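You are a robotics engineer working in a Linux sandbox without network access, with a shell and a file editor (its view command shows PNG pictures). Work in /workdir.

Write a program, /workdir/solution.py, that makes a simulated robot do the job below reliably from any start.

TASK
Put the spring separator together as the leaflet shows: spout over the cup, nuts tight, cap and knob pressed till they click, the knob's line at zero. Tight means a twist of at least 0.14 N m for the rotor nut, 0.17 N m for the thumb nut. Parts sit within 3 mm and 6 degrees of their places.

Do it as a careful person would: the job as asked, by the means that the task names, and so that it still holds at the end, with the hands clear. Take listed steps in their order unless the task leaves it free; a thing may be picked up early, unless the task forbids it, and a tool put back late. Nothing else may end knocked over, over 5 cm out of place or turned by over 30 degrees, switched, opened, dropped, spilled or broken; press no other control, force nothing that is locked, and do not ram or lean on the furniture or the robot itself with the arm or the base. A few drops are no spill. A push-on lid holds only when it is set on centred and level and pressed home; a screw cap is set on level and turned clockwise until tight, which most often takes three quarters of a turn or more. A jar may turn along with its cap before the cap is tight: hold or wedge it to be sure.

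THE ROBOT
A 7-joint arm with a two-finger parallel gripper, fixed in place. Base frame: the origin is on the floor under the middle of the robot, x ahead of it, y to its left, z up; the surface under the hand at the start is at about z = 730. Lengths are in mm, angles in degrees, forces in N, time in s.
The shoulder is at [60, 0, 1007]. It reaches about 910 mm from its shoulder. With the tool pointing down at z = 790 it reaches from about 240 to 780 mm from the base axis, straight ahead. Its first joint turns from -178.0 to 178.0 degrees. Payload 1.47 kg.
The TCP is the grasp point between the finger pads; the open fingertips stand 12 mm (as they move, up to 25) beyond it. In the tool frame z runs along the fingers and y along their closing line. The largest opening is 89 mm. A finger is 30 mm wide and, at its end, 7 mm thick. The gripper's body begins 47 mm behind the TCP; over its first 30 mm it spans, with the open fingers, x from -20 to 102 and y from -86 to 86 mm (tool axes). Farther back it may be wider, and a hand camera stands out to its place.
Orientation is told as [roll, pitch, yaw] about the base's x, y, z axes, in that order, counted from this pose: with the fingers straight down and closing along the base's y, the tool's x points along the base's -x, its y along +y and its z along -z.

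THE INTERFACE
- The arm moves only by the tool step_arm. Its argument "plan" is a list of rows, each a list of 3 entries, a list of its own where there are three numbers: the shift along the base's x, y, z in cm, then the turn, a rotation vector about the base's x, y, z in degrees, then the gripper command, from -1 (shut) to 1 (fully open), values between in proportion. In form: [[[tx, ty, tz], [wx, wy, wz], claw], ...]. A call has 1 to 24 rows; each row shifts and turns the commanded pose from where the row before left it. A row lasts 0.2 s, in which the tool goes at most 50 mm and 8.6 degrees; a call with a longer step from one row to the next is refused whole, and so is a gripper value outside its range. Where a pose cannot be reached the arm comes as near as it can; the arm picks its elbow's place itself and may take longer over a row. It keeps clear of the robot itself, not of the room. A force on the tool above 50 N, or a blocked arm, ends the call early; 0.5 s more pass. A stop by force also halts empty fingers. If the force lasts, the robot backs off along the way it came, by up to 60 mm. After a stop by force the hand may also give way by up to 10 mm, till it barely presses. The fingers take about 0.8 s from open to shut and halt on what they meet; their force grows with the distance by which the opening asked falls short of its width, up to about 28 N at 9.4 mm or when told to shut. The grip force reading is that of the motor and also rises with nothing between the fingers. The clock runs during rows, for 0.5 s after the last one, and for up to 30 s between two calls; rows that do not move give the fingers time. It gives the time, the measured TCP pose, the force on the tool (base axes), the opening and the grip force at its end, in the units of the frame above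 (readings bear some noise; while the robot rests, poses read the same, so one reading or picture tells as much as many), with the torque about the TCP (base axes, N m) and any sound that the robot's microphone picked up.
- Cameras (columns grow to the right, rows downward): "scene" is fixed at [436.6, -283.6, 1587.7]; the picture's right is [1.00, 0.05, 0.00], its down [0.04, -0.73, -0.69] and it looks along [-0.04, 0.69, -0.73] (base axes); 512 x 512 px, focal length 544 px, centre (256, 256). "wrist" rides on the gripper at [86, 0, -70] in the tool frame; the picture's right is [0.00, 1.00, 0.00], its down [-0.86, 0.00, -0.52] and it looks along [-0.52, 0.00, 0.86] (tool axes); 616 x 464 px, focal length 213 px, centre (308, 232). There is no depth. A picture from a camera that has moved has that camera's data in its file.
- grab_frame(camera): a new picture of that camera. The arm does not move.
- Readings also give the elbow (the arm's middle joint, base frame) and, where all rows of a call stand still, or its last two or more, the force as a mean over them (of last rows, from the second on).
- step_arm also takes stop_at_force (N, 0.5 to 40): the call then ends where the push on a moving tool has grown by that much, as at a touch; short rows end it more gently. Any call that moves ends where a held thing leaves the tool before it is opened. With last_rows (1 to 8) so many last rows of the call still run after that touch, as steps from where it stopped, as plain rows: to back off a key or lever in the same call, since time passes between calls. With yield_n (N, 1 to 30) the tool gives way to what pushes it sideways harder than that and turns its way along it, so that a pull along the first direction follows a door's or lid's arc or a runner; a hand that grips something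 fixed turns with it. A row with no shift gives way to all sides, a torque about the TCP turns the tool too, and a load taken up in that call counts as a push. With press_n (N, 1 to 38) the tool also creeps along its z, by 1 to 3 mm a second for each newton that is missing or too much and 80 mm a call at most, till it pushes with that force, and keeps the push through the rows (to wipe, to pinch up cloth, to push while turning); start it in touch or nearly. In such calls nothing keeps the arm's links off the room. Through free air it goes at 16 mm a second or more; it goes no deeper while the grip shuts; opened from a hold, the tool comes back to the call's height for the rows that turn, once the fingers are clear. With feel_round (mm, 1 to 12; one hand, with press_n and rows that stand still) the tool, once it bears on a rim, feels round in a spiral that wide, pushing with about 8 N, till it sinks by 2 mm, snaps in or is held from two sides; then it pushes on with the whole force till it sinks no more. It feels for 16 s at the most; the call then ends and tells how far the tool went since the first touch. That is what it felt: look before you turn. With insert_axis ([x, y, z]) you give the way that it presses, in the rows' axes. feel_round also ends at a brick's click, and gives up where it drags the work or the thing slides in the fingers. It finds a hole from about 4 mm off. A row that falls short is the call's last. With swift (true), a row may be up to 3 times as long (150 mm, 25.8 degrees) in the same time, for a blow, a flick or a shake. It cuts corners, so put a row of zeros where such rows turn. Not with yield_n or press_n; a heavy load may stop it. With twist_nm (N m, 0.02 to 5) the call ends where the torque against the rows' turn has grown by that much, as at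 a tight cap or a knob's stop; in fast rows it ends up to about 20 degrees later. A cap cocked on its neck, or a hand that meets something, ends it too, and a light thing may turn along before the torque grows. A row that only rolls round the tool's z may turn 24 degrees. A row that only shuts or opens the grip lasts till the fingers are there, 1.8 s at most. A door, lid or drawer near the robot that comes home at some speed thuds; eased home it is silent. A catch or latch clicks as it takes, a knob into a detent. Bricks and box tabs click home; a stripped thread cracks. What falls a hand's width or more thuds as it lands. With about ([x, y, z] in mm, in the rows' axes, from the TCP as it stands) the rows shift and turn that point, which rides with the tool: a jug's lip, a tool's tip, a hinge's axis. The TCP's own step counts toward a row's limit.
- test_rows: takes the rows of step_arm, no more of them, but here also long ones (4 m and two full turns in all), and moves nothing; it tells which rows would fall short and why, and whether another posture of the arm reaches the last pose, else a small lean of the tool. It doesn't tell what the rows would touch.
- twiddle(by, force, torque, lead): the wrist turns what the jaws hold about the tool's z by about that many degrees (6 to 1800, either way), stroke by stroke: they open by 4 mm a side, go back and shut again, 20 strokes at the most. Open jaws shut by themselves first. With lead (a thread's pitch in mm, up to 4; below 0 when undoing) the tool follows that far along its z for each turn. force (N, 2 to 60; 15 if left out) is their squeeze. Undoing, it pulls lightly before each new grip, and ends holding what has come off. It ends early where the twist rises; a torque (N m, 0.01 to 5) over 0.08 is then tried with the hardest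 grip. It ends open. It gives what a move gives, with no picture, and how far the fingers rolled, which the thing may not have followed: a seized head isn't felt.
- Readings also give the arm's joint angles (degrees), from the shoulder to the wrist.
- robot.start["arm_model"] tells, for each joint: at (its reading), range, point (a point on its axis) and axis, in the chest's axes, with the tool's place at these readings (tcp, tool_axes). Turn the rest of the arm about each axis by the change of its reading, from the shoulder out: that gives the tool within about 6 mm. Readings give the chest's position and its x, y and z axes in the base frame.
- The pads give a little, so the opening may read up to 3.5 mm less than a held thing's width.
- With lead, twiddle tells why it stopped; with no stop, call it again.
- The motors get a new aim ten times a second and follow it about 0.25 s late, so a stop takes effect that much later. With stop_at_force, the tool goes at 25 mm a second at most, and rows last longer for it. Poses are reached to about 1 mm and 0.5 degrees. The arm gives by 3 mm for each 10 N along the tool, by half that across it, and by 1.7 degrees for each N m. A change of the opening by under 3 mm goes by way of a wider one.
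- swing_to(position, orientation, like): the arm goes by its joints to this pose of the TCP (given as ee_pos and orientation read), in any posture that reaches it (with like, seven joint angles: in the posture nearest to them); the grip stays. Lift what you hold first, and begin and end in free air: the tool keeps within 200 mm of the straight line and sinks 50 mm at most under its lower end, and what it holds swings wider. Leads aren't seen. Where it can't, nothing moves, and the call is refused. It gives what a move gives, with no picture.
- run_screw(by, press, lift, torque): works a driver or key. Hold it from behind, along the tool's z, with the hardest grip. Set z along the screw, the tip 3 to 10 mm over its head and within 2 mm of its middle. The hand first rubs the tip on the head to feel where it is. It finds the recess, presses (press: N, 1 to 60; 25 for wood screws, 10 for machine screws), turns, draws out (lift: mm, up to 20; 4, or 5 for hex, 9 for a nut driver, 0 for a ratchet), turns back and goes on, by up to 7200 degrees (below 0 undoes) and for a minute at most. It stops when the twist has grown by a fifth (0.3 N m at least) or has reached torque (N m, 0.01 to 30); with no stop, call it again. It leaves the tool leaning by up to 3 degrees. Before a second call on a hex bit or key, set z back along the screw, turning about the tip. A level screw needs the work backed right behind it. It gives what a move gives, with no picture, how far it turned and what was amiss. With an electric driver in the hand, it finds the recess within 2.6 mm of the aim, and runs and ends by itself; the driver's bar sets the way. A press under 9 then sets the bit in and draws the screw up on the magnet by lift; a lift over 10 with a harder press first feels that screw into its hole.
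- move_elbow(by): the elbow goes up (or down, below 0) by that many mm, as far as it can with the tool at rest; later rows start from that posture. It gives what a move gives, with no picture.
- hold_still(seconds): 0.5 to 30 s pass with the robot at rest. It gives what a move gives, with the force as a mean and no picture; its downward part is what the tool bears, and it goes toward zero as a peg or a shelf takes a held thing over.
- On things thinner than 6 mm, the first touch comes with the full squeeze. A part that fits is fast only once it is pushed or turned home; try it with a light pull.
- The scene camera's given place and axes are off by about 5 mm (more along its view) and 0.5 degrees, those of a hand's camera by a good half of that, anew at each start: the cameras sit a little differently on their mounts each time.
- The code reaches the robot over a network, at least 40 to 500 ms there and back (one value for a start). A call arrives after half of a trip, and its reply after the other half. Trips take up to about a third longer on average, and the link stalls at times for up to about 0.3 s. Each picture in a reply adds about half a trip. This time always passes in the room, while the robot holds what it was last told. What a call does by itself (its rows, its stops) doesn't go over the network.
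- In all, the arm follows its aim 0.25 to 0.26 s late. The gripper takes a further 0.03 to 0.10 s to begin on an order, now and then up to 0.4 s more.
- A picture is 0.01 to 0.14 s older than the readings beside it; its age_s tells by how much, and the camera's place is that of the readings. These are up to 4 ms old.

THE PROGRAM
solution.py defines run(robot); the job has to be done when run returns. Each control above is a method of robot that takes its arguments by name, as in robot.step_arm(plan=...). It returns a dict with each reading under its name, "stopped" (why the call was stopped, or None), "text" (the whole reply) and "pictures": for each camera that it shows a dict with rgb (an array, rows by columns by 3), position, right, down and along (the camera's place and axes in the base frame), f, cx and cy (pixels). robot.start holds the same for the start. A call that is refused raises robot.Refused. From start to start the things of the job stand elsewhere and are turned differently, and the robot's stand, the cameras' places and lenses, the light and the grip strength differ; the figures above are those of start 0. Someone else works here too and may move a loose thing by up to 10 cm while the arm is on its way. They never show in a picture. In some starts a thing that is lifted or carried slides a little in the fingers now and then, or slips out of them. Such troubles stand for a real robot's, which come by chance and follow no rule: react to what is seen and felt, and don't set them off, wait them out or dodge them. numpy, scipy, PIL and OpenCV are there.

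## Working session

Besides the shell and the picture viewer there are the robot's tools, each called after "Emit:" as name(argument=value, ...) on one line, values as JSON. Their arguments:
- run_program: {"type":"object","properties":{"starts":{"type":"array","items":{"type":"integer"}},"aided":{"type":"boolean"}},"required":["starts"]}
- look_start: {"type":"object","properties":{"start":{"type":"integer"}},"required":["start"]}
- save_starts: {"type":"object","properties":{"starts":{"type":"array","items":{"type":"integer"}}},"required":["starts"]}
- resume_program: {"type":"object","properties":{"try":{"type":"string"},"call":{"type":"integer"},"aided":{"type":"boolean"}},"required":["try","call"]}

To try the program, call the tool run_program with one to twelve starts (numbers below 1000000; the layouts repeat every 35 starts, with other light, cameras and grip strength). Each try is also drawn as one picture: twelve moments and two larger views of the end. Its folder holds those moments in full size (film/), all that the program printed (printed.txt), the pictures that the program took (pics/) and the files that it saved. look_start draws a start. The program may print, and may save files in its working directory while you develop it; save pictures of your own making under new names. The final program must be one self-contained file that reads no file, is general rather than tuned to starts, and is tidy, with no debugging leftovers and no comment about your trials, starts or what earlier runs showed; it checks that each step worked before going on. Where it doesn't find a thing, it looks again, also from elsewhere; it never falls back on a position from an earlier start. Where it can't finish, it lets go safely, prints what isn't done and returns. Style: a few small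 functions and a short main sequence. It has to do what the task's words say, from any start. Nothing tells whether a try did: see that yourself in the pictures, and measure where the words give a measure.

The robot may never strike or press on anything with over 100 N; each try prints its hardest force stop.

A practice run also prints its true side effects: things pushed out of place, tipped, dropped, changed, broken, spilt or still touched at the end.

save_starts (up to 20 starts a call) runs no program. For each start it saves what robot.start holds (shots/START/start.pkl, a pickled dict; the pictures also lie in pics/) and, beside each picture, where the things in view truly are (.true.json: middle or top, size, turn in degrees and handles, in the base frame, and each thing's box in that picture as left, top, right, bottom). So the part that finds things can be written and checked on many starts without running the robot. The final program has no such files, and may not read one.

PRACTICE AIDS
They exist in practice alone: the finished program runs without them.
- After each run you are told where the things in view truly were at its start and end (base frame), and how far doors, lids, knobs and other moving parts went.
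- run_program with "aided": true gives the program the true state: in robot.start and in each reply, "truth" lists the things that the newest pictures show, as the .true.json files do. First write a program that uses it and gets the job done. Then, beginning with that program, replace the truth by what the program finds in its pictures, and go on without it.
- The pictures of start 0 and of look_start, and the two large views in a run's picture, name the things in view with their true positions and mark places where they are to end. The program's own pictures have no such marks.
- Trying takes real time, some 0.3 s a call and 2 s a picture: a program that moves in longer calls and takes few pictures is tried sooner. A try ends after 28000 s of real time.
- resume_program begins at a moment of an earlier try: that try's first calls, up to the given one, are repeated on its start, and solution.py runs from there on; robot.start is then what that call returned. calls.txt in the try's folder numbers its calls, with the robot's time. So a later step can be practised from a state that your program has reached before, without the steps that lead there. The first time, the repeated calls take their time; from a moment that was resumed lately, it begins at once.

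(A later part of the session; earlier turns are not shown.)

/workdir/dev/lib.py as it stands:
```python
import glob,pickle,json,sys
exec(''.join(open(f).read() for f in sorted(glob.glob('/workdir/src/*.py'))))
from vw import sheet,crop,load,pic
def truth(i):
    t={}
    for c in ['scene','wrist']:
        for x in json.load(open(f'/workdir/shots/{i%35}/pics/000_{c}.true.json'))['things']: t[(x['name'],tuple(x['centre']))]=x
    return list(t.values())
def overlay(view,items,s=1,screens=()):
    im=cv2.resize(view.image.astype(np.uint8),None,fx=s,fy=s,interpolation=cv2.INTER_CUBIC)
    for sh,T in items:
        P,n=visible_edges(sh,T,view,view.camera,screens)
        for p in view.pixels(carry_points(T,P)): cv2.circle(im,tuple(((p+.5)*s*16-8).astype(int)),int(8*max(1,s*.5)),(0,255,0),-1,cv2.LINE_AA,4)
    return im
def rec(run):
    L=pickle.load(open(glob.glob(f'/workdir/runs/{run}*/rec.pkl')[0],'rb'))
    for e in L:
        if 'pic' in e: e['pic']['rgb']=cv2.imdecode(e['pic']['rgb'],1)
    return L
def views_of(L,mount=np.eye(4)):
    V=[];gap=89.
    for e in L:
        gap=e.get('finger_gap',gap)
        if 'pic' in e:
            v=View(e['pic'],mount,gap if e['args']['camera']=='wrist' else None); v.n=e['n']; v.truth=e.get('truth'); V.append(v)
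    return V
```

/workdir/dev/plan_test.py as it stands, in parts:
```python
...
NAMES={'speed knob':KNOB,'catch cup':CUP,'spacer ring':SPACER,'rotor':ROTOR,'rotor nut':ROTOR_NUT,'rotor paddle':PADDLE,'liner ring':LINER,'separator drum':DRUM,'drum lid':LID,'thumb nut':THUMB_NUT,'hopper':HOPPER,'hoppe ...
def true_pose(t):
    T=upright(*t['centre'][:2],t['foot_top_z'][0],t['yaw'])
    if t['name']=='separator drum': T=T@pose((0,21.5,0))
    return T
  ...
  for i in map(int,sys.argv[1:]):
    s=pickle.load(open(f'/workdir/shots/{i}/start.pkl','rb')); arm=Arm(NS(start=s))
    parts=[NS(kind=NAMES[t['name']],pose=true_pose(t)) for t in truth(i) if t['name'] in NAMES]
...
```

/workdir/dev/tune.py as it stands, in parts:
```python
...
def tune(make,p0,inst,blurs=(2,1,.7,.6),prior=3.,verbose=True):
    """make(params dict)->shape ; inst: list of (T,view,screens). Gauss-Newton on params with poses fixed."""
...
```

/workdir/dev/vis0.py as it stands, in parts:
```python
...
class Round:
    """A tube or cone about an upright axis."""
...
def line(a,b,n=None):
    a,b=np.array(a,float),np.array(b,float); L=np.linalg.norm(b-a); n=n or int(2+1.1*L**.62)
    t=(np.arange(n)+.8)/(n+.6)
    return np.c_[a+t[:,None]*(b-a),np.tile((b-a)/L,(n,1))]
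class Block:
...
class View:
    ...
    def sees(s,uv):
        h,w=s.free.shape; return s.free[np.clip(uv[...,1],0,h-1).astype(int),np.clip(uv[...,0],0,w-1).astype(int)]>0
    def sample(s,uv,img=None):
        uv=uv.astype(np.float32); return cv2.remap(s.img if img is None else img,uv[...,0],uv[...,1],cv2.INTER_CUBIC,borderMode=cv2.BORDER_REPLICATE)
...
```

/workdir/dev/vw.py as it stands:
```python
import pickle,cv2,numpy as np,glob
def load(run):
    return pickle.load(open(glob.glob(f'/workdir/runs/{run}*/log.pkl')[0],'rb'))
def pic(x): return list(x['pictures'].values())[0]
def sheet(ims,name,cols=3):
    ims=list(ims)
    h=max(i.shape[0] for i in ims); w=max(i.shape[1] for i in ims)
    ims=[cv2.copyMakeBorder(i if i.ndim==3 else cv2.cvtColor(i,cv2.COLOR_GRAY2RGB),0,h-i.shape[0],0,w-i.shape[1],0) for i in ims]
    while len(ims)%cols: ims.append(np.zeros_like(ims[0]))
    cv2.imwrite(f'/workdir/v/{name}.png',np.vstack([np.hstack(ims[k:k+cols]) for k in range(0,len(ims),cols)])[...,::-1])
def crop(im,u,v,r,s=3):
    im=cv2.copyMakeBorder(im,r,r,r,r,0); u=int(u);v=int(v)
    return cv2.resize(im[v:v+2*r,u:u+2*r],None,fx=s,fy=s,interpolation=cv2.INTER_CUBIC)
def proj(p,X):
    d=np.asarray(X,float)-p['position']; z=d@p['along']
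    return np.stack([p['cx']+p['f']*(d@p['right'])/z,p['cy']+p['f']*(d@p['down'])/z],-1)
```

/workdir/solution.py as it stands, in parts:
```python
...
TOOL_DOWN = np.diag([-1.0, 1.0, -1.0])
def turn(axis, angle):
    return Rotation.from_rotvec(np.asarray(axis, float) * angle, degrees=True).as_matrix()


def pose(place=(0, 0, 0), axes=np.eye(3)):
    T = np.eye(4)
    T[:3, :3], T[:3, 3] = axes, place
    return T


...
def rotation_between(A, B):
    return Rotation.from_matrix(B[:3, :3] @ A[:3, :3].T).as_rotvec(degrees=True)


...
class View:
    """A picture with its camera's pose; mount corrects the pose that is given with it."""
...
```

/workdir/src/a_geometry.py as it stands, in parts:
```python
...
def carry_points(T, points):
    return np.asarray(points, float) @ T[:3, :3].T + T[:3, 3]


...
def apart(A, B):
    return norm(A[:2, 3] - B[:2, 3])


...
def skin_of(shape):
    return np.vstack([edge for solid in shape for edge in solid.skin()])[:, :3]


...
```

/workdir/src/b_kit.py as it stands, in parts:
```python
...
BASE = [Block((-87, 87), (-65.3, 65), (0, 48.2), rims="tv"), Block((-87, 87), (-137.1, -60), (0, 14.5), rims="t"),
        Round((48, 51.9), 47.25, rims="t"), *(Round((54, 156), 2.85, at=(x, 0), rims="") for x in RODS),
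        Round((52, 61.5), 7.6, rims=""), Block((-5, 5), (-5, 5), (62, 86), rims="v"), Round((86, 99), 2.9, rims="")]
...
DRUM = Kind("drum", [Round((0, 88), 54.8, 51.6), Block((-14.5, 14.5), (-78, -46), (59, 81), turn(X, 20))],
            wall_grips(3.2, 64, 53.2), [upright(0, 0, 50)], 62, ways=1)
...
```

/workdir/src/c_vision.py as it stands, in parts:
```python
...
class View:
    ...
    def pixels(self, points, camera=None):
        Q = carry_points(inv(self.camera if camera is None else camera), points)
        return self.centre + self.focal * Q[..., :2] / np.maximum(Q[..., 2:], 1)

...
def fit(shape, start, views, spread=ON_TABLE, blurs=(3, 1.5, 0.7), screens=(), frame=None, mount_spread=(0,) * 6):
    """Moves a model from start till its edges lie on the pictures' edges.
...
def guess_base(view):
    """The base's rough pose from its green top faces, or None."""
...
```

View /workdir/v/a.png

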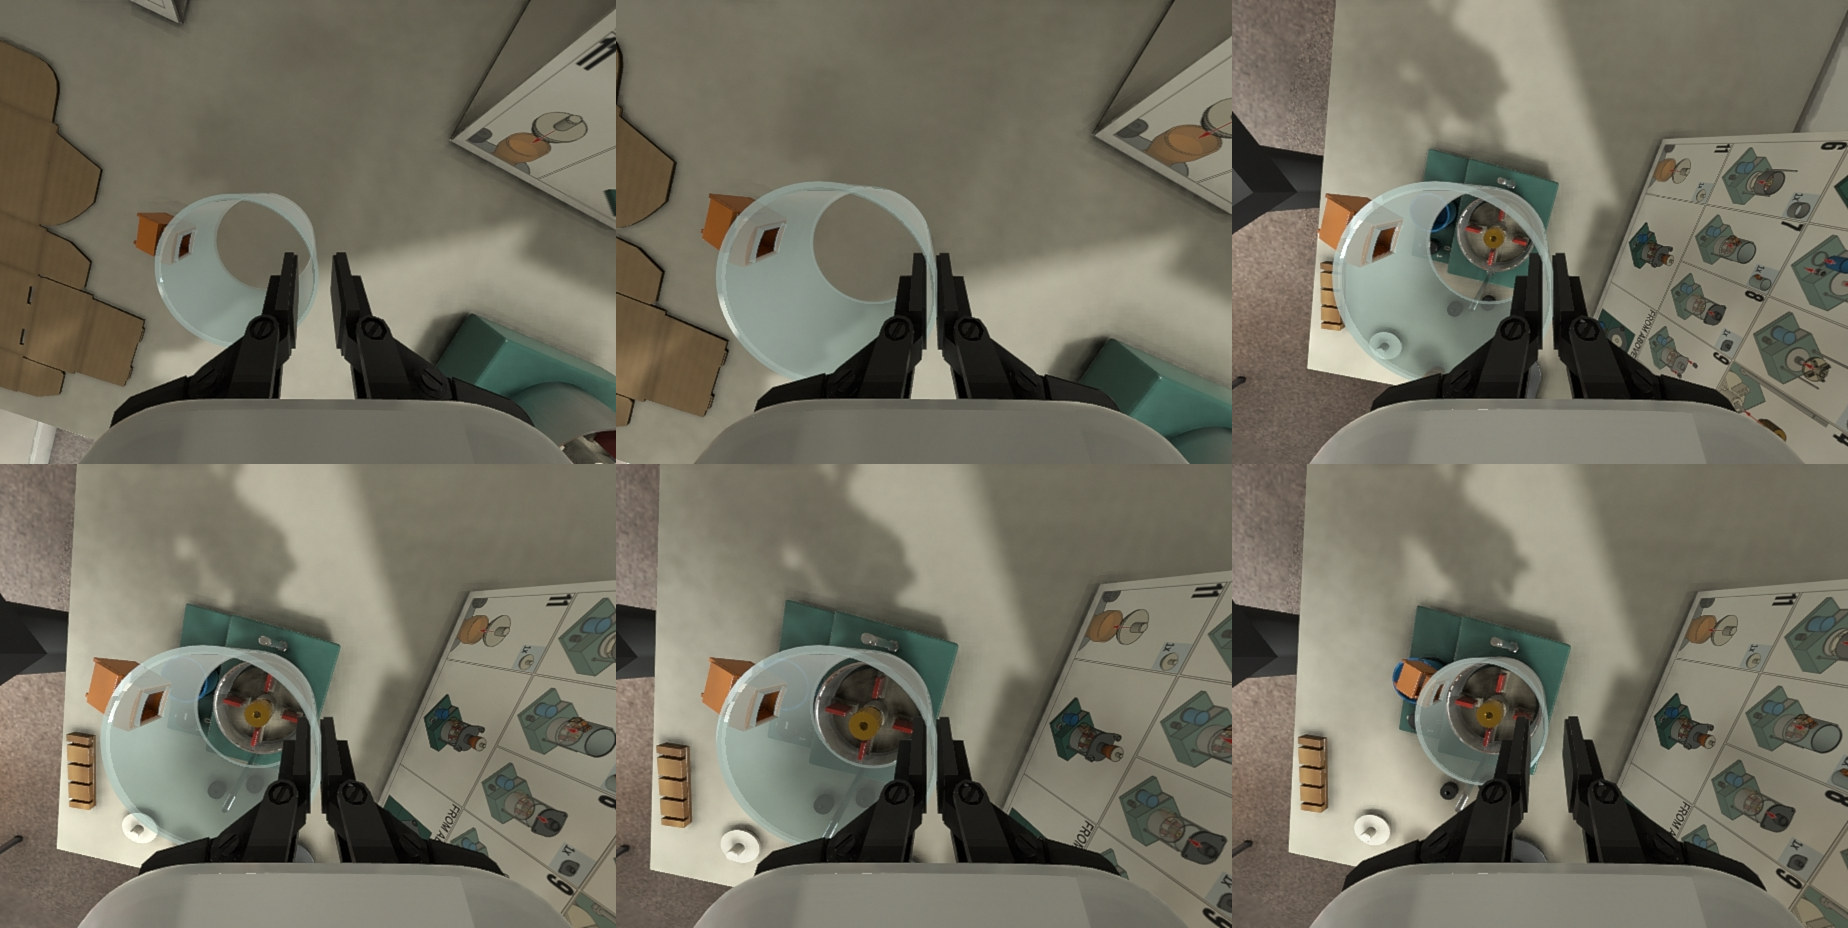

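```bash
cd /workdir && ls -l --time-style=full-iso runs/007*/dbg.txt runs/007*/solution.py | awk '{print $7,$9}' | cut -c1-8,19- | sort | head -30; cd dev && python3 - <<'EOF'
from lib import *
L=rec('009')
C=None; rows=[]
for e in L[:150]:
    if e['call']=='step_arm':
        ax=Rotation.from_euler("xyz", e["orientation"], degrees=True).as_matrix(); M=pose(e['ee_pos'],ax@TOOL_DOWN)
        if C is None: C=M
        else:
            for s,w,_ in e['args']['plan']: C=pose(C[:3,3]+np.array(s)*10,turn(w,1)@C[:3,:3])
        if e['stopped']: C=M; print('reset')
    elif 'pic' in e:
        T=View(e['pic']).tool
        print(e['n'],'cam-cmd',(T[:3,3]-C[:3,3]).round(2),rotation_between(C,T).round(2),' cam-read',(T[:3,3]-M[:3,3]).round(2),rotation_between(M,T).round(2))
EOF
```

```text
08:21:49 runs/007_start12/solution.py
08:21:49 runs/007_start31/solution.py
08:21:50 runs/007_start11/solution.py
08:21:50 runs/007_start26/solution.py
08:22:07 runs/007_start19/solution.py
08:22:08 runs/007_start30/solution.py
08:22:09 runs/007_start25/solution.py
08:22:13 runs/007_start34/solution.py
08:22:29 runs/007_start2/solution.py
08:22:30 runs/007_start21/solution.py
08:22:32 runs/007_start16/solution.py
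08:22:33 runs/007_start5/solution.py
08:22:37 runs/007_start12/dbg.txt
08:22:38 runs/007_start31/dbg.txt
08:22:39 runs/007_start26/dbg.txt
08:22:40 runs/007_start11/dbg.txt
08:22:46 runs/007_start30/dbg.txt
08:22:51 runs/007_start25/dbg.txt
08:22:52 runs/007_start19/dbg.txt
08:22:57 runs/007_start34/dbg.txt
08:23:11 runs/007_start2/dbg.txt
08:23:12 runs/007_start21/dbg.txt
08:23:15 runs/007_start16/dbg.txt
08:23:16 runs/007_start5/dbg.txt
3 cam-cmd [-0.1   1.54 -0.24] [ 0.12  0.06 -0.26]  cam-read [0.2  0.24 0.09] [-0.02  0.05 -0.06]
6 cam-cmd [-0.01  2.12 -1.1 ] [ 0.15  0.2  -0.2 ]  cam-read [-0.33  0.24  0.38] [-0.03  0.07  0.02]
9 cam-cmd [-0.41  1.96 -1.02] [ 0.18 -0.12 -0.29]  cam-read [-0.12  0.25  0.02] [-0.06  0.03 -0.  ]
12 cam-cmd [-0.38  2.86 -1.5 ] [ 0.14 -0.07 -0.12]  cam-read [-0.05  0.29  0.17] [-0.02  0.01 -0.04]
14 cam-cmd [-0.36  3.78 -1.16] [ 0.37  0.02 -0.07]  cam-read [-0.25  0.28  0.06] [-0.02  0.01 -0.03]
17 cam-cmd [0.26 3.38 1.58] [-0.05  0.07 -0.18]  cam-read [ 0.04  0.41 -0.13] [-0.07  0.02 -0.02]
20 cam-cmd [0.29 3.41 0.08] [-0.04  0.06 -0.2 ]  cam-read [-0.04  0.54 -0.23] [-0.06  0.02 -0.03]
22 cam-cmd [-0.79  3.83 -0.9 ] [-0.04  0.02 -0.27]  cam-read [-0.48  0.43  0.11] [-0.05 -0.01 -0.07]
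25 cam-cmd [0.59 3.92 0.82] [-0.04  0.1  -0.15]  cam-read [-0.07  0.29  0.15] [-0.07  0.   -0.07]
28 cam-cmd [0.62 3.72 0.99] [-0.06  0.22 -0.2 ]  cam-read [-0.23  0.36  0.01] [-0.01 -0.03 -0.08]
31 cam-cmd [1.01 3.81 0.14] [ 0.18  0.11 -0.1 ]  cam-read [-0.07  0.42 -0.21] [-0.01  0.05 -0.04]
33 cam-cmd [1.52 4.11 0.16] [ 0.05 -0.01 -0.36]  cam-read [-0.18  0.26 -0.08] [-0.01 -0.01  0.  ]
reset
36 cam-cmd [-0.43  0.28 -0.02] [-0.04  0.05 -0.09]  cam-read [-0.43  0.28 -0.02] [-0.04  0.05 -0.09]
39 cam-cmd [-0.66 -0.01 -0.7 ] [-0.05  0.07 -0.1 ]  cam-read [-0.16  0.29  0.1 ] [-0.05  0.07 -0.  ]
41 cam-cmd [-0.53 -0.08  0.59] [ 0.13  0.02 -0.28]  cam-read [-0.16  0.43  0.22] [-0.04  0.01 -0.08]
44 cam-cmd [-0.19 -0.34  0.34] [-0.17 -0.11 -0.19]  cam-read [-0.39  0.37  0.09] [-0.03  0.04 -0.08]
47 cam-cmd [-0.29 -0.47  0.72] [-0.   -0.17 -0.15]  cam-read [-0.28  0.13  0.02] [-0.05 -0.01 -0.08]
50 cam-cmd [ 0.21 -1.45  0.35] [-0.13 -0.09  0.05]  cam-read [-0.12  0.21  0.27] [-0.08  0.04 -0.06]
52 cam-cmd [ 0.31 -0.45  0.12] [-0.12 -0.07 -0.11]  cam-read [-0.24  0.14 -0.21] [-0.05  0.04 -0.08]
reset
55 cam-cmd [0.07 0.01 0.02] [-0.07  0.02 -0.09]  cam-read [0.07 0.01 0.02] [-0.07  0.02 -0.09]
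58 cam-cmd [-0.15  0.12  0.39] [-0.05  0.03 -0.1 ]  cam-read [ 0.05  0.12 -0.11] [-0.05  0.03 -0.1 ]
60 cam-cmd [-0.43  0.48  0.16] [-0.3  -0.08 -0.12]  cam-read [-0.17  0.36  0.11] [-0.06  0.03 -0.02]
63 cam-cmd [-0.85  0.41 -0.72] [-0.38 -0.08  0.11]  cam-read [-0.3   0.19  0.06] [-0.08 -0.01 -0.07]
66 cam-cmd [-1.06  0.67 -0.74] [ 0.03 -0.06 -0.45]  cam-read [-0.05  0.31  0.12] [-0.09  0.06 -0.09]
69 cam-cmd [-1.55  0.23 -0.8 ] [ 0.04 -0.03 -0.28]  cam-read [-0.19  0.06  0.2 ] [-0.01  0.02 -0.07]
71 cam-cmd [-1.72 -0.27 -0.29] [-0.1  -0.35 -0.1 ]  cam-read [-0.18  0.09  0.12] [-0.08  0.02 -0.09]
reset
74 cam-cmd [-0.04  0.19  0.31] [-0.02 -0.03 -0.09]  cam-read [-0.04  0.19  0.31] [-0.02 -0.03 -0.09]
77 cam-cmd [0.48 0.18 0.3 ] [-0.01 -0.03 -0.08]  cam-read [ 0.28  0.18 -0.  ] [-0.08  0.04 -0.08]
79 cam-cmd [ 0.32  0.17 -0.06] [ 0.15  0.02 -0.14]  cam-read [0.14 0.39 0.07] [-0.07  0.05 -0.06]
82 cam-cmd [-0.21  0.15 -1.02] [ 0.15  0.07 -0.21]  cam-read [-0.06  0.23  0.06] [ 0.    0.04 -0.07]
85 cam-cmd [-0.02  0.69 -0.78] [ 0.16  0.08 -0.32]  cam-read [-0.17  0.03  0.16] [ 0.    0.01 -0.  ]
89 cam-cmd [ 0.17 -0.74 -0.02] [ 0.07 -0.06 -0.18]  cam-read [-0.26  0.14  0.08] [-0.08 -0.01 -0.01]
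91 cam-cmd [ 0.36  0.18 -0.08] [-0.02 -0.1  -0.25]  cam-read [0.07 0.12 0.21] [ 0.01 -0.02 -0.  ]
reset
96 cam-cmd [0.13 0.35 0.17] [-0.06  0.03 -0.05]  cam-read [0.13 0.35 0.17] [-0.06  0.03 -0.05]
99 cam-cmd [-0.08  0.47 -0.05] [-0.05  0.04 -0.05]  cam-read [-0.08  0.17 -0.05] [-0.05  0.04 -0.05]
101 cam-cmd [-0.09 -0.95 -0.86] [ 0.02 -0.23  0.02]  cam-read [ 0.1   0.29 -0.38] [-0.05  0.01 -0.01]
103 cam-cmd [-0.97  0.31  0.64] [-0.13 -0.   -0.18]  cam-read [0.05 0.21 0.18] [-0.04 -0.03 -0.08]
106 cam-cmd [-0.99  0.48  0.19] [ 0.11 -0.28  0.16]  cam-read [ 0.02  0.11 -0.07] [-0.07  0.04 -0.03]
109 cam-cmd [-0.22  0.97  1.08] [0.38 0.   0.03]  cam-read [0.25 0.08 0.09] [-0.07  0.05 -0.08]
111 cam-cmd [-0.16  0.96  0.74] [-0.03 -0.06  0.15]  cam-read [ 0.21  0.04 -0.11] [-0.07 -0.01 -0.03]
reset
114 cam-cmd [0.14 0.07 0.05] [-0.06  0.03 -0.08]  cam-read [0.14 0.07 0.05] [-0.06  0.03 -0.08]
117 cam-cmd [-0.36 -0.5  -0.06] [-0.05  0.04 -0.06]  cam-read [0.04 0.1  0.04] [-0.05  0.04 -0.06]
120 cam-cmd [ 0.22  0.29 -0.15] [0.16 0.08 0.33]  cam-read [-0.11  0.39  0.15] [0.01 0.02 0.01]
123 cam-cmd [ 0.39  0.4  -1.06] [0.02 0.13 0.27]  cam-read [0.05 0.3  0.27] [-0.01  0.03 -0.02]
126 cam-cmd [ 0.74  0.37 -0.67] [0.14 0.13 0.02]  cam-read [ 0.14 -0.11  0.05] [-0.02  0.01 -0.01]
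129 cam-cmd [ 0.78 -0.9  -0.64] [ 0.05 -0.35  0.19]  cam-read [ 0.24  0.16 -0.05] [-0.06 -0.01 -0.02]
131 cam-cmd [ 0.68 -0.35 -0.75] [-0.11 -0.23 -0.19]  cam-read [-0.02  0.39  0.34] [-0.07  0.05 -0.01]
134 cam-cmd [ 0.35  0.94 -1.03] [-0.37 -0.03 -0.07]  cam-read [-0.22  0.71 -0.17] [-0.09  0.04 -0.01]
137 cam-cmd [ 0.01  0.37 -0.37] [ 0.05  0.   -0.08]  cam-read [-0.06  0.44  0.09] [-0.07 -0.02 -0.03]
139 cam-cmd [-0.28  0.4  -1.  ] [ 0.15 -0.02 -0.17]  cam-read [-0.09  0.34  0.19] [-0.08  0.04 -0.09]
142 cam-cmd [-0.13 -0.96  0.52] [ 0.26 -0.06 -0.28]  cam-read [-0.32  0.24 -0.18] [-0.1   0.04 -0.01]
145 cam-cmd [-0.53 -0.89 -0.11] [ 0.4  -0.13  0.14]  cam-read [-0.08  0.27 -0.14] [-0.07  0.02 -0.08]
148 cam-cmd [ 0.02 -0.29  0.13] [0.03 0.17 0.17]  cam-read [0.23 0.03 0.08] [-0.02  0.05 -0.05]
150 cam-cmd [-0.01 -0.33  0.36] [ 0.19  0.01 -0.07]  cam-read [0.16 0.08 0.1 ] [-0.07  0.06 -0.06]
```

```bash
cd /workdir
ls runs/007_start2; cat > dev/data.py <<'EOF'
from plan_test import *
BASES=pickle.load(open('/workdir/dev/bases.pkl','rb'))
STARTS=(2,11,30,5,16,19,21,26,12,25,31,34)
def survey_data(i):
    L=pickle.load(open(f'/workdir/runs/007_start{i}/rec.pkl','rb'))
    for e in L:
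        if 'pic' in e: e['pic']['rgb']=cv2.imdecode(e['pic']['rgb'],1)
    B,mount=pickle.load(open(f'/workdir/runs/007_start{i}/calib.pkl','rb')); B[2,3]=730
    return B,views_of(L,mount),[(NAMES[t['name']],true_pose(t)) for t in truth(i) if t['name'] in NAMES]
EOF
cd dev && python3 - <<'EOF'
from data import *
S={}; ims=[]
for i in STARTS:
    B,V,P=survey_data(i)
    g=np.mgrid[-300:300:10,-250:150:10,0:1].reshape(3,-1).T; W=carry_points(B,g)
    tab=[]
    for v in V:
        uv=v.pixels(W); tab.append(np.median(v.sample(uv)[v.sees(uv)],0))
    print(i,len(P),np.median(tab,0).round(),np.ptp(np.array(tab)[:,1]).round(),end=' | ')
    ref=np.log(np.median(tab,0)+8)
    for k,T in P:
        sk=skin_of(k.shape); c=sk*[.93,.93,1]; c=c[c[:,2]>0.4*c[:,2].max()]
        vals=[]
        for v in V:
            uv=v.pixels(carry_points(T,c)); ok=v.sees(uv)
            if ok.mean()>.9: vals.append(np.median(np.log(np.maximum(v.sample(uv)[ok],0)+8),0)-ref)
        if not vals: print('unseen',k.name); continue
        m=np.median(vals,0); S.setdefault(k.name,[]).append([m[0]-m[1],m[2]-m[1],m[1],len(vals)])
    ims.append(V[0].image.astype(np.uint8)[:390])
print()
for k,v in S.items(): v=np.array(v); print(f'{k:10}',v.mean(0).round(2),v.min(0).round(2),v.max(0).round(2))
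sheet(ims,'a',3)
EOF
```

```text
calib.pkl
calls.txt
dbg.txt
film.png
printed.txt
rec.pkl
solution.py
2 16 [156. 150. 125.] 43.0 | 11 16 [160. 159. 141.] 27.0 | 30 16 [140. 130. 114.] 23.0 | 5 16 [145. 145. 134.] 46.0 | 16 16 [148. 140. 119.] 43.0 | 19 16 [130. 126. 111.] 27.0 | 21 16 [146. 145. 134.] 33.0 | 26 16 [157. 149. 131.] 37.0 | 12 16 [156. 151. 137.] 40.0 | 25 16 [148. 149. 141.] 44.0 | 31 16 [119. 110.  94.] 26.0 | 34 16 [122. 120. 109.] 51.0 | 
spacer     [-0.01  0.04 -0.83  7.  ] [-0.06  0.02 -0.97  5.  ] [ 0.03  0.07 -0.69  9.  ]
rotor      [ 0.02 -0.05  0.01  7.  ] [-0.01 -0.07 -0.37  4.  ] [ 0.04 -0.02  0.4   8.  ]
paddle     [ 0.63 -0.09 -0.48  6.08] [ 0.37 -0.17 -0.81  3.  ] [ 0.89  0.01 -0.12  8.  ]
liner      [ 0.01  0.   -0.46  3.08] [-0.01 -0.03 -0.79  2.  ] [ 0.03  0.01 -0.25  7.  ]
cup        [-0.65  0.4  -0.33  5.67] [-0.89  0.34 -0.56  4.  ] [-0.46  0.45 -0.1   8.  ]
drum       [-0.08  0.04 -0.02  3.5 ] [-0.1   0.01 -0.13  2.  ] [-0.03  0.07  0.11  5.  ]
lid        [-0.04  0.08 -0.22  4.42] [-0.07  0.05 -0.46  2.  ] [-0.    0.1   0.07  6.  ]
hopper     [ 0.46 -0.6  -0.36  3.83] [ 0.38 -0.73 -0.59  2.  ] [ 0.55 -0.51 -0.09  8.  ]
rotor nut  [ 0.2  -0.71 -0.25  6.33] [ 0.09 -0.79 -0.53  4.  ] [ 0.26 -0.61  0.14  8.  ]
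thumb nut  [-0.01  0.04 -0.92  7.88] [-0.07 -0.   -1.09  4.  ] [ 0.05  0.07 -0.72 10.  ]
cap        [-0.02  0.05  0.48  6.92] [-0.06  0.02  0.36  4.  ] [0.01 0.12 0.64 8.  ]
knob       [-0.01  0.04 -0.71  6.5 ] [-0.05  0.01 -0.95  5.  ] [ 0.07  0.06 -0.43  9.  ]
```

View /workdir/v/a.png

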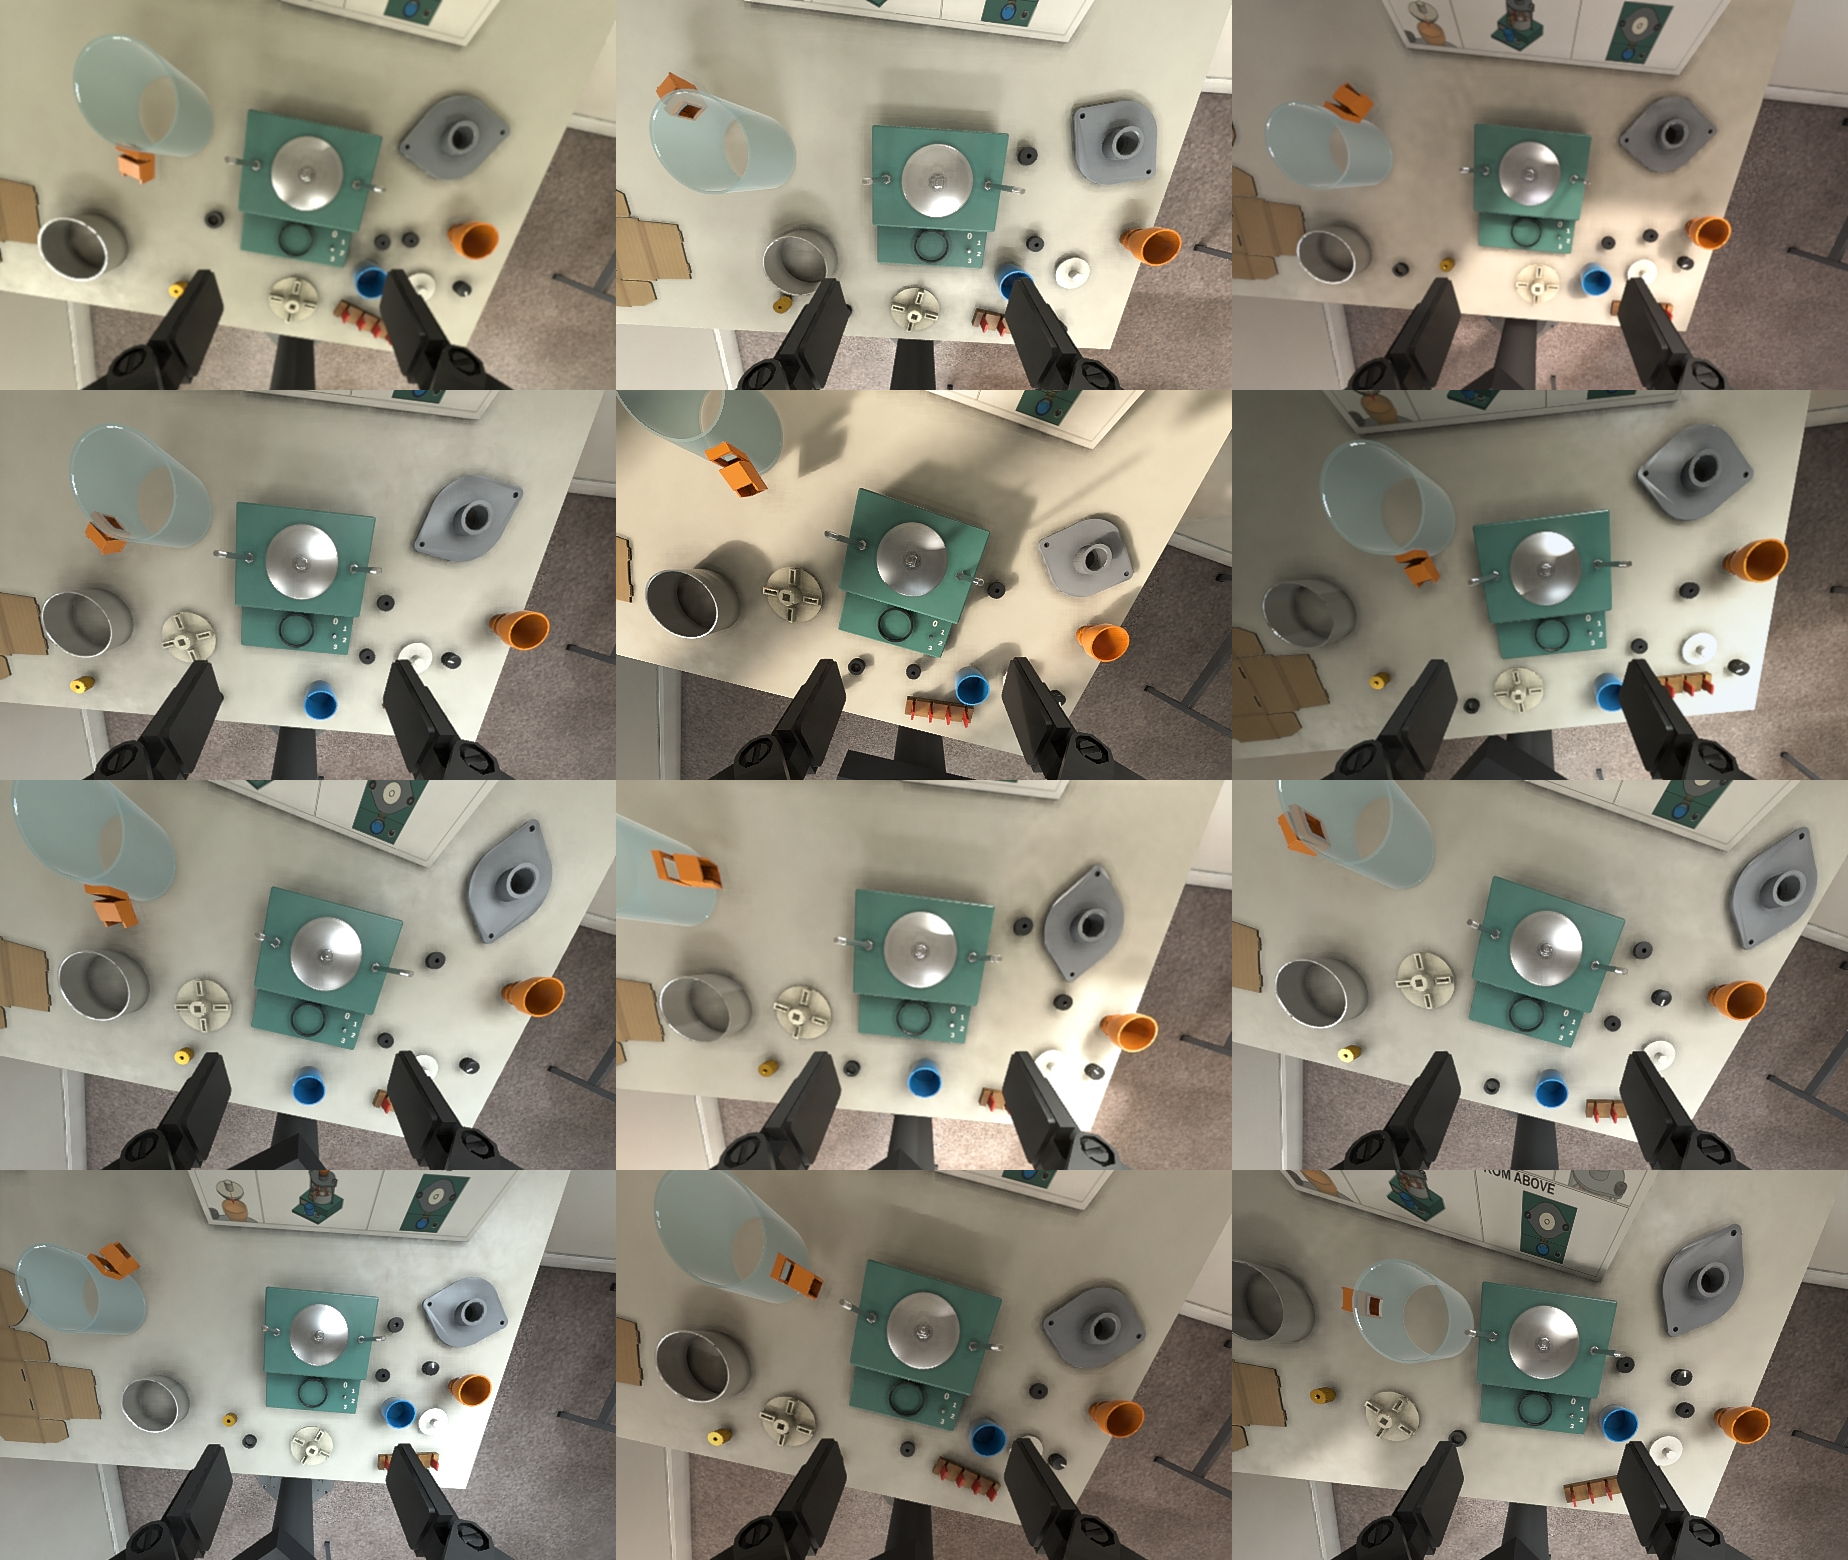

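```bash
cd /workdir/dev && python3 - <<'EOF'
from data import *
print({t['name'] for i in range(35) for t in truth(i)})
ims=[]
for i in range(35):
    s=pickle.load(open(f'/workdir/shots/{i}/start.pkl','rb')); v=View(s['pictures']['scene'])
    B=fit(BASE,guess_base(v),[v],blurs=(5,3,1.5,.7)).pose
    y,x=np.mgrid[330:-400:-3.5,-520:500:3.5]
    im=np.clip(v.sample(v.pixels(carry_points(B,np.stack([x,y,0*x],-1)))),0,255).astype(np.uint8).copy()
    for yy in (150,200,-300): cv2.line(im,(0,int((330-yy)/3.5)),(400,int((330-yy)/3.5)),(255,0,0),1)
    for xx in (-400,350): cv2.line(im,(int((xx+520)/3.5),0),(int((xx+520)/3.5),400),(255,0,0),1)
    cv2.putText(im,str(i),(3,200),0,.5,(255,255,0),1); ims.append(im)
sheet(ims,'a',6)
EOF
```

```text
{'hopper cap', 'thumb nut', 'rotor nut', 'speed knob', 'spacer ring', 'rotor', 'rotor paddle', 'liner ring', 'separator drum', 'drum lid', 'hopper', 'catch cup'}
```

View /workdir/v/a.png

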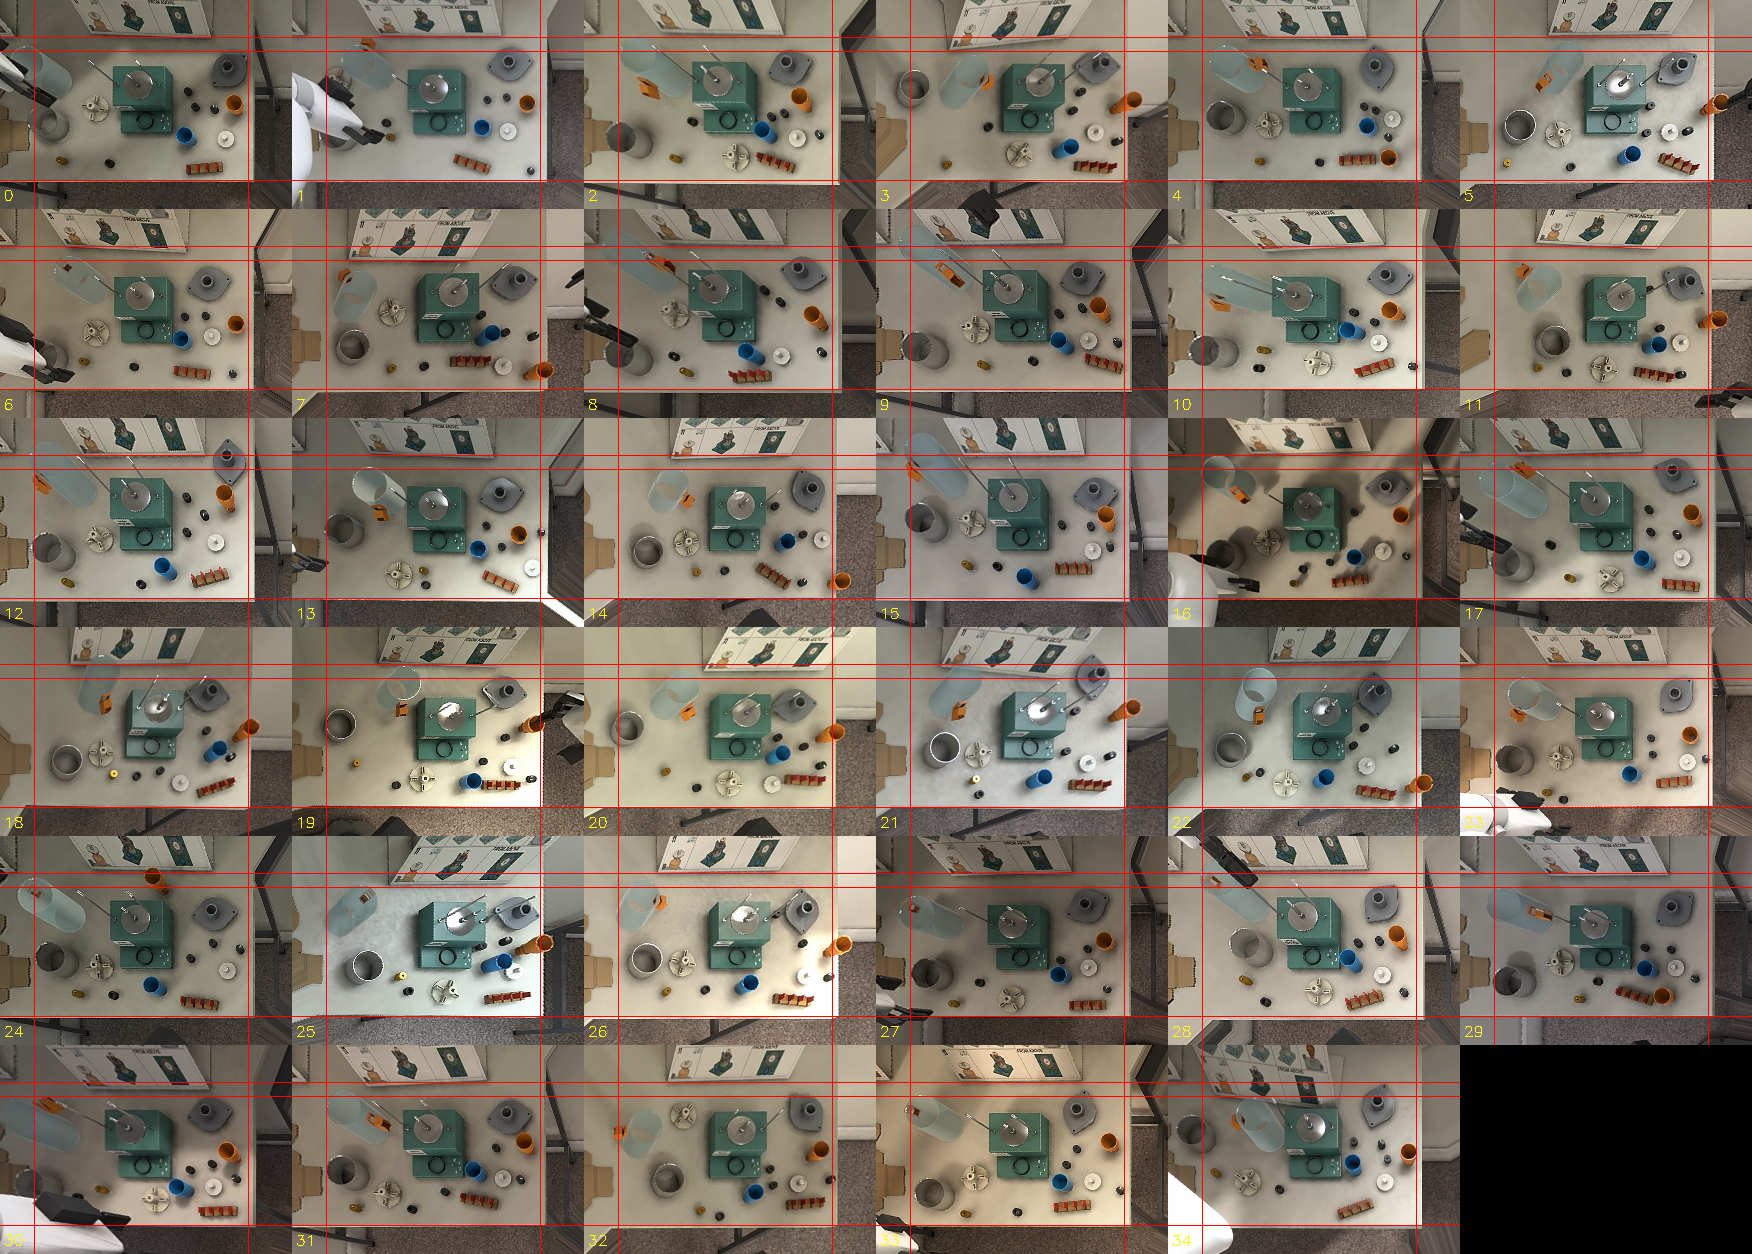

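```bash
cd /workdir; cd dev && python3 - <<'EOF'
from data import *
ims=[]
for i in (16,26,31,21,2,30):
    B,V,P=survey_data(i); T=[T for k,T in P if k is DRUM][0]
    T=fit(DRUM.shape[:1],T,V,(3,3,0,0,0,0)).pose
    c=carry_points(T,(0,-75,48))
    vs=sorted([v for v in V if v.sees(v.pixels(c[None]))[0]],key=lambda v:norm(v.camera[:3,3]-c))[:2]
    for v in vs:
        u=v.pixels(c); im=overlay(v,[(DRUM.shape[1:],T)],4,[]); ims.append(crop(im,u[0]*4,u[1]*4,190,1))
sheet(ims,'a',4)
EOF
```

```text
(no output)
```

View /workdir/v/a.png

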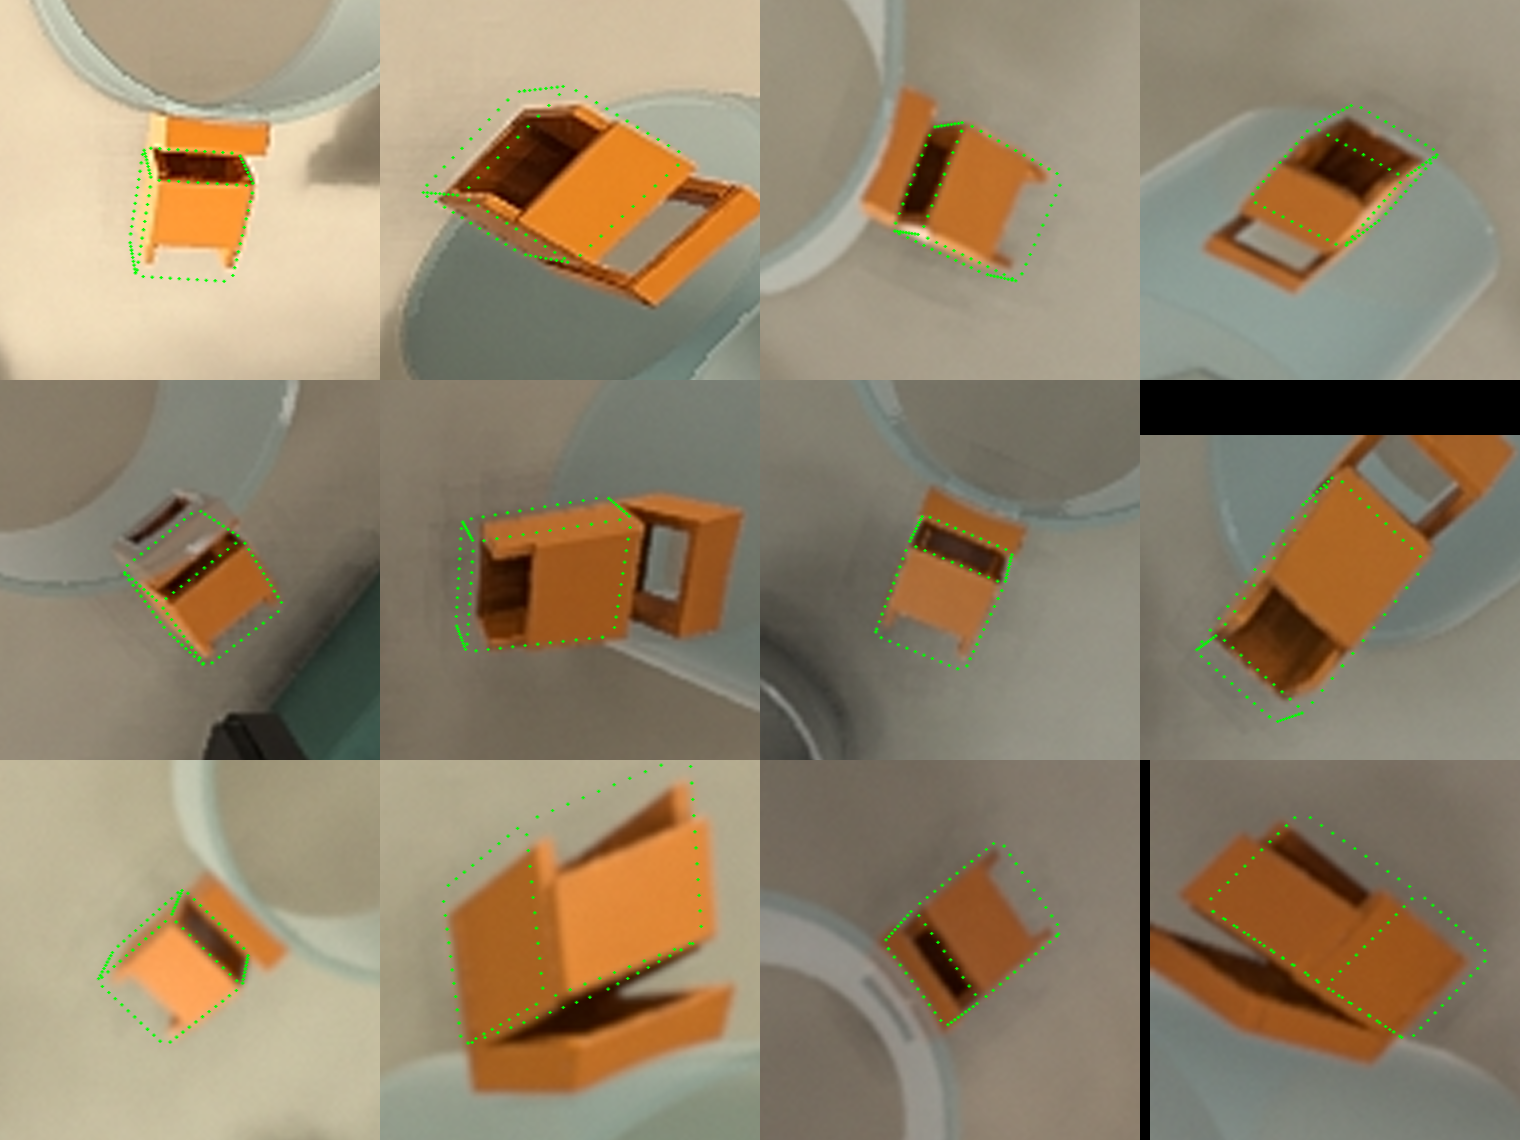

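```bash
cd /workdir/dev && cat > m5.py <<'EOF'
from data import *
from tune import tune
D=[survey_data(i) for i in STARTS]
def inst(kind,shape,maxd=420,spin=0):
    out=[]
    for B,V,P in D:
        for k,T in P:
            if k is kind:
                scr=[(BASE,B)]+[(q.shape,U) for q,U in P if U is not T and apart(U,T)<130]
                W=[v for v in V if norm(v.camera[:3,3]-T[:3,3])<maxd]
                T=fit(shape,T,W,(2,2,0,0,0,spin),(2,1,.7),scr).pose
                out+=[(T,v,scr) for v in W]
    return out
def drum(p): return [Round((0,p['h']),p['R'],p['r']),Block((-p['w'],p['w']),(p['y0'],p['y1']),(p['z0'],p['z1']),turn(X,p['a'])),Block((-p['fw'],p['fw']),(p['fy'],-53),(p['f0'],p['f1']),rims='tv')]
p=dict(h=88,R=54.8,r=51.6,w=14,y0=-73,y1=-43,z0=61,z1=82,a=20,fw=17,fy=-60,f0=36,f1=70)
for it in range(2):
    I=inst(DRUM,drum(p),spin=1); p=tune(drum,p,I,blurs=(3,2,1,.7))
ims=[]
for T,v,s in I:
    c=carry_points(T,(0,-75,48)); u=v.pixels(c)
    if v.sees(u[None])[0] and norm(v.camera[:3,3]-c)<260: ims.append(crop(overlay(v,[(drum(p),T)],4),u[0]*4,u[1]*4,170,1))
sheet(ims[:12],'a',4)
EOF
python3 m5.py
```

```text
h=87.50±0.02 R=51.75±0.01 r=51.70±0.01 w=13.25±0.02 y0=-70.33±0.18 y1=-40.78±0.21 z0=61.01±0.16 z1=86.60±0.13 a=22.19±0.14 fw=13.53±0.03 fy=-63.21±0.03 f0=36.00±3.00 f1=69.88±0.05 score 0.25 21698
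h=87.40±0.02 R=51.79±0.01 r=51.75±0.01 w=13.19±0.02 y0=-70.80±0.18 y1=-41.35±0.21 z0=60.40±0.15 z1=86.33±0.13 a=21.78±0.14 fw=13.52±0.03 fy=-63.22±0.03 f0=36.00±3.00 f1=69.87±0.05 score 0.26 21777
```

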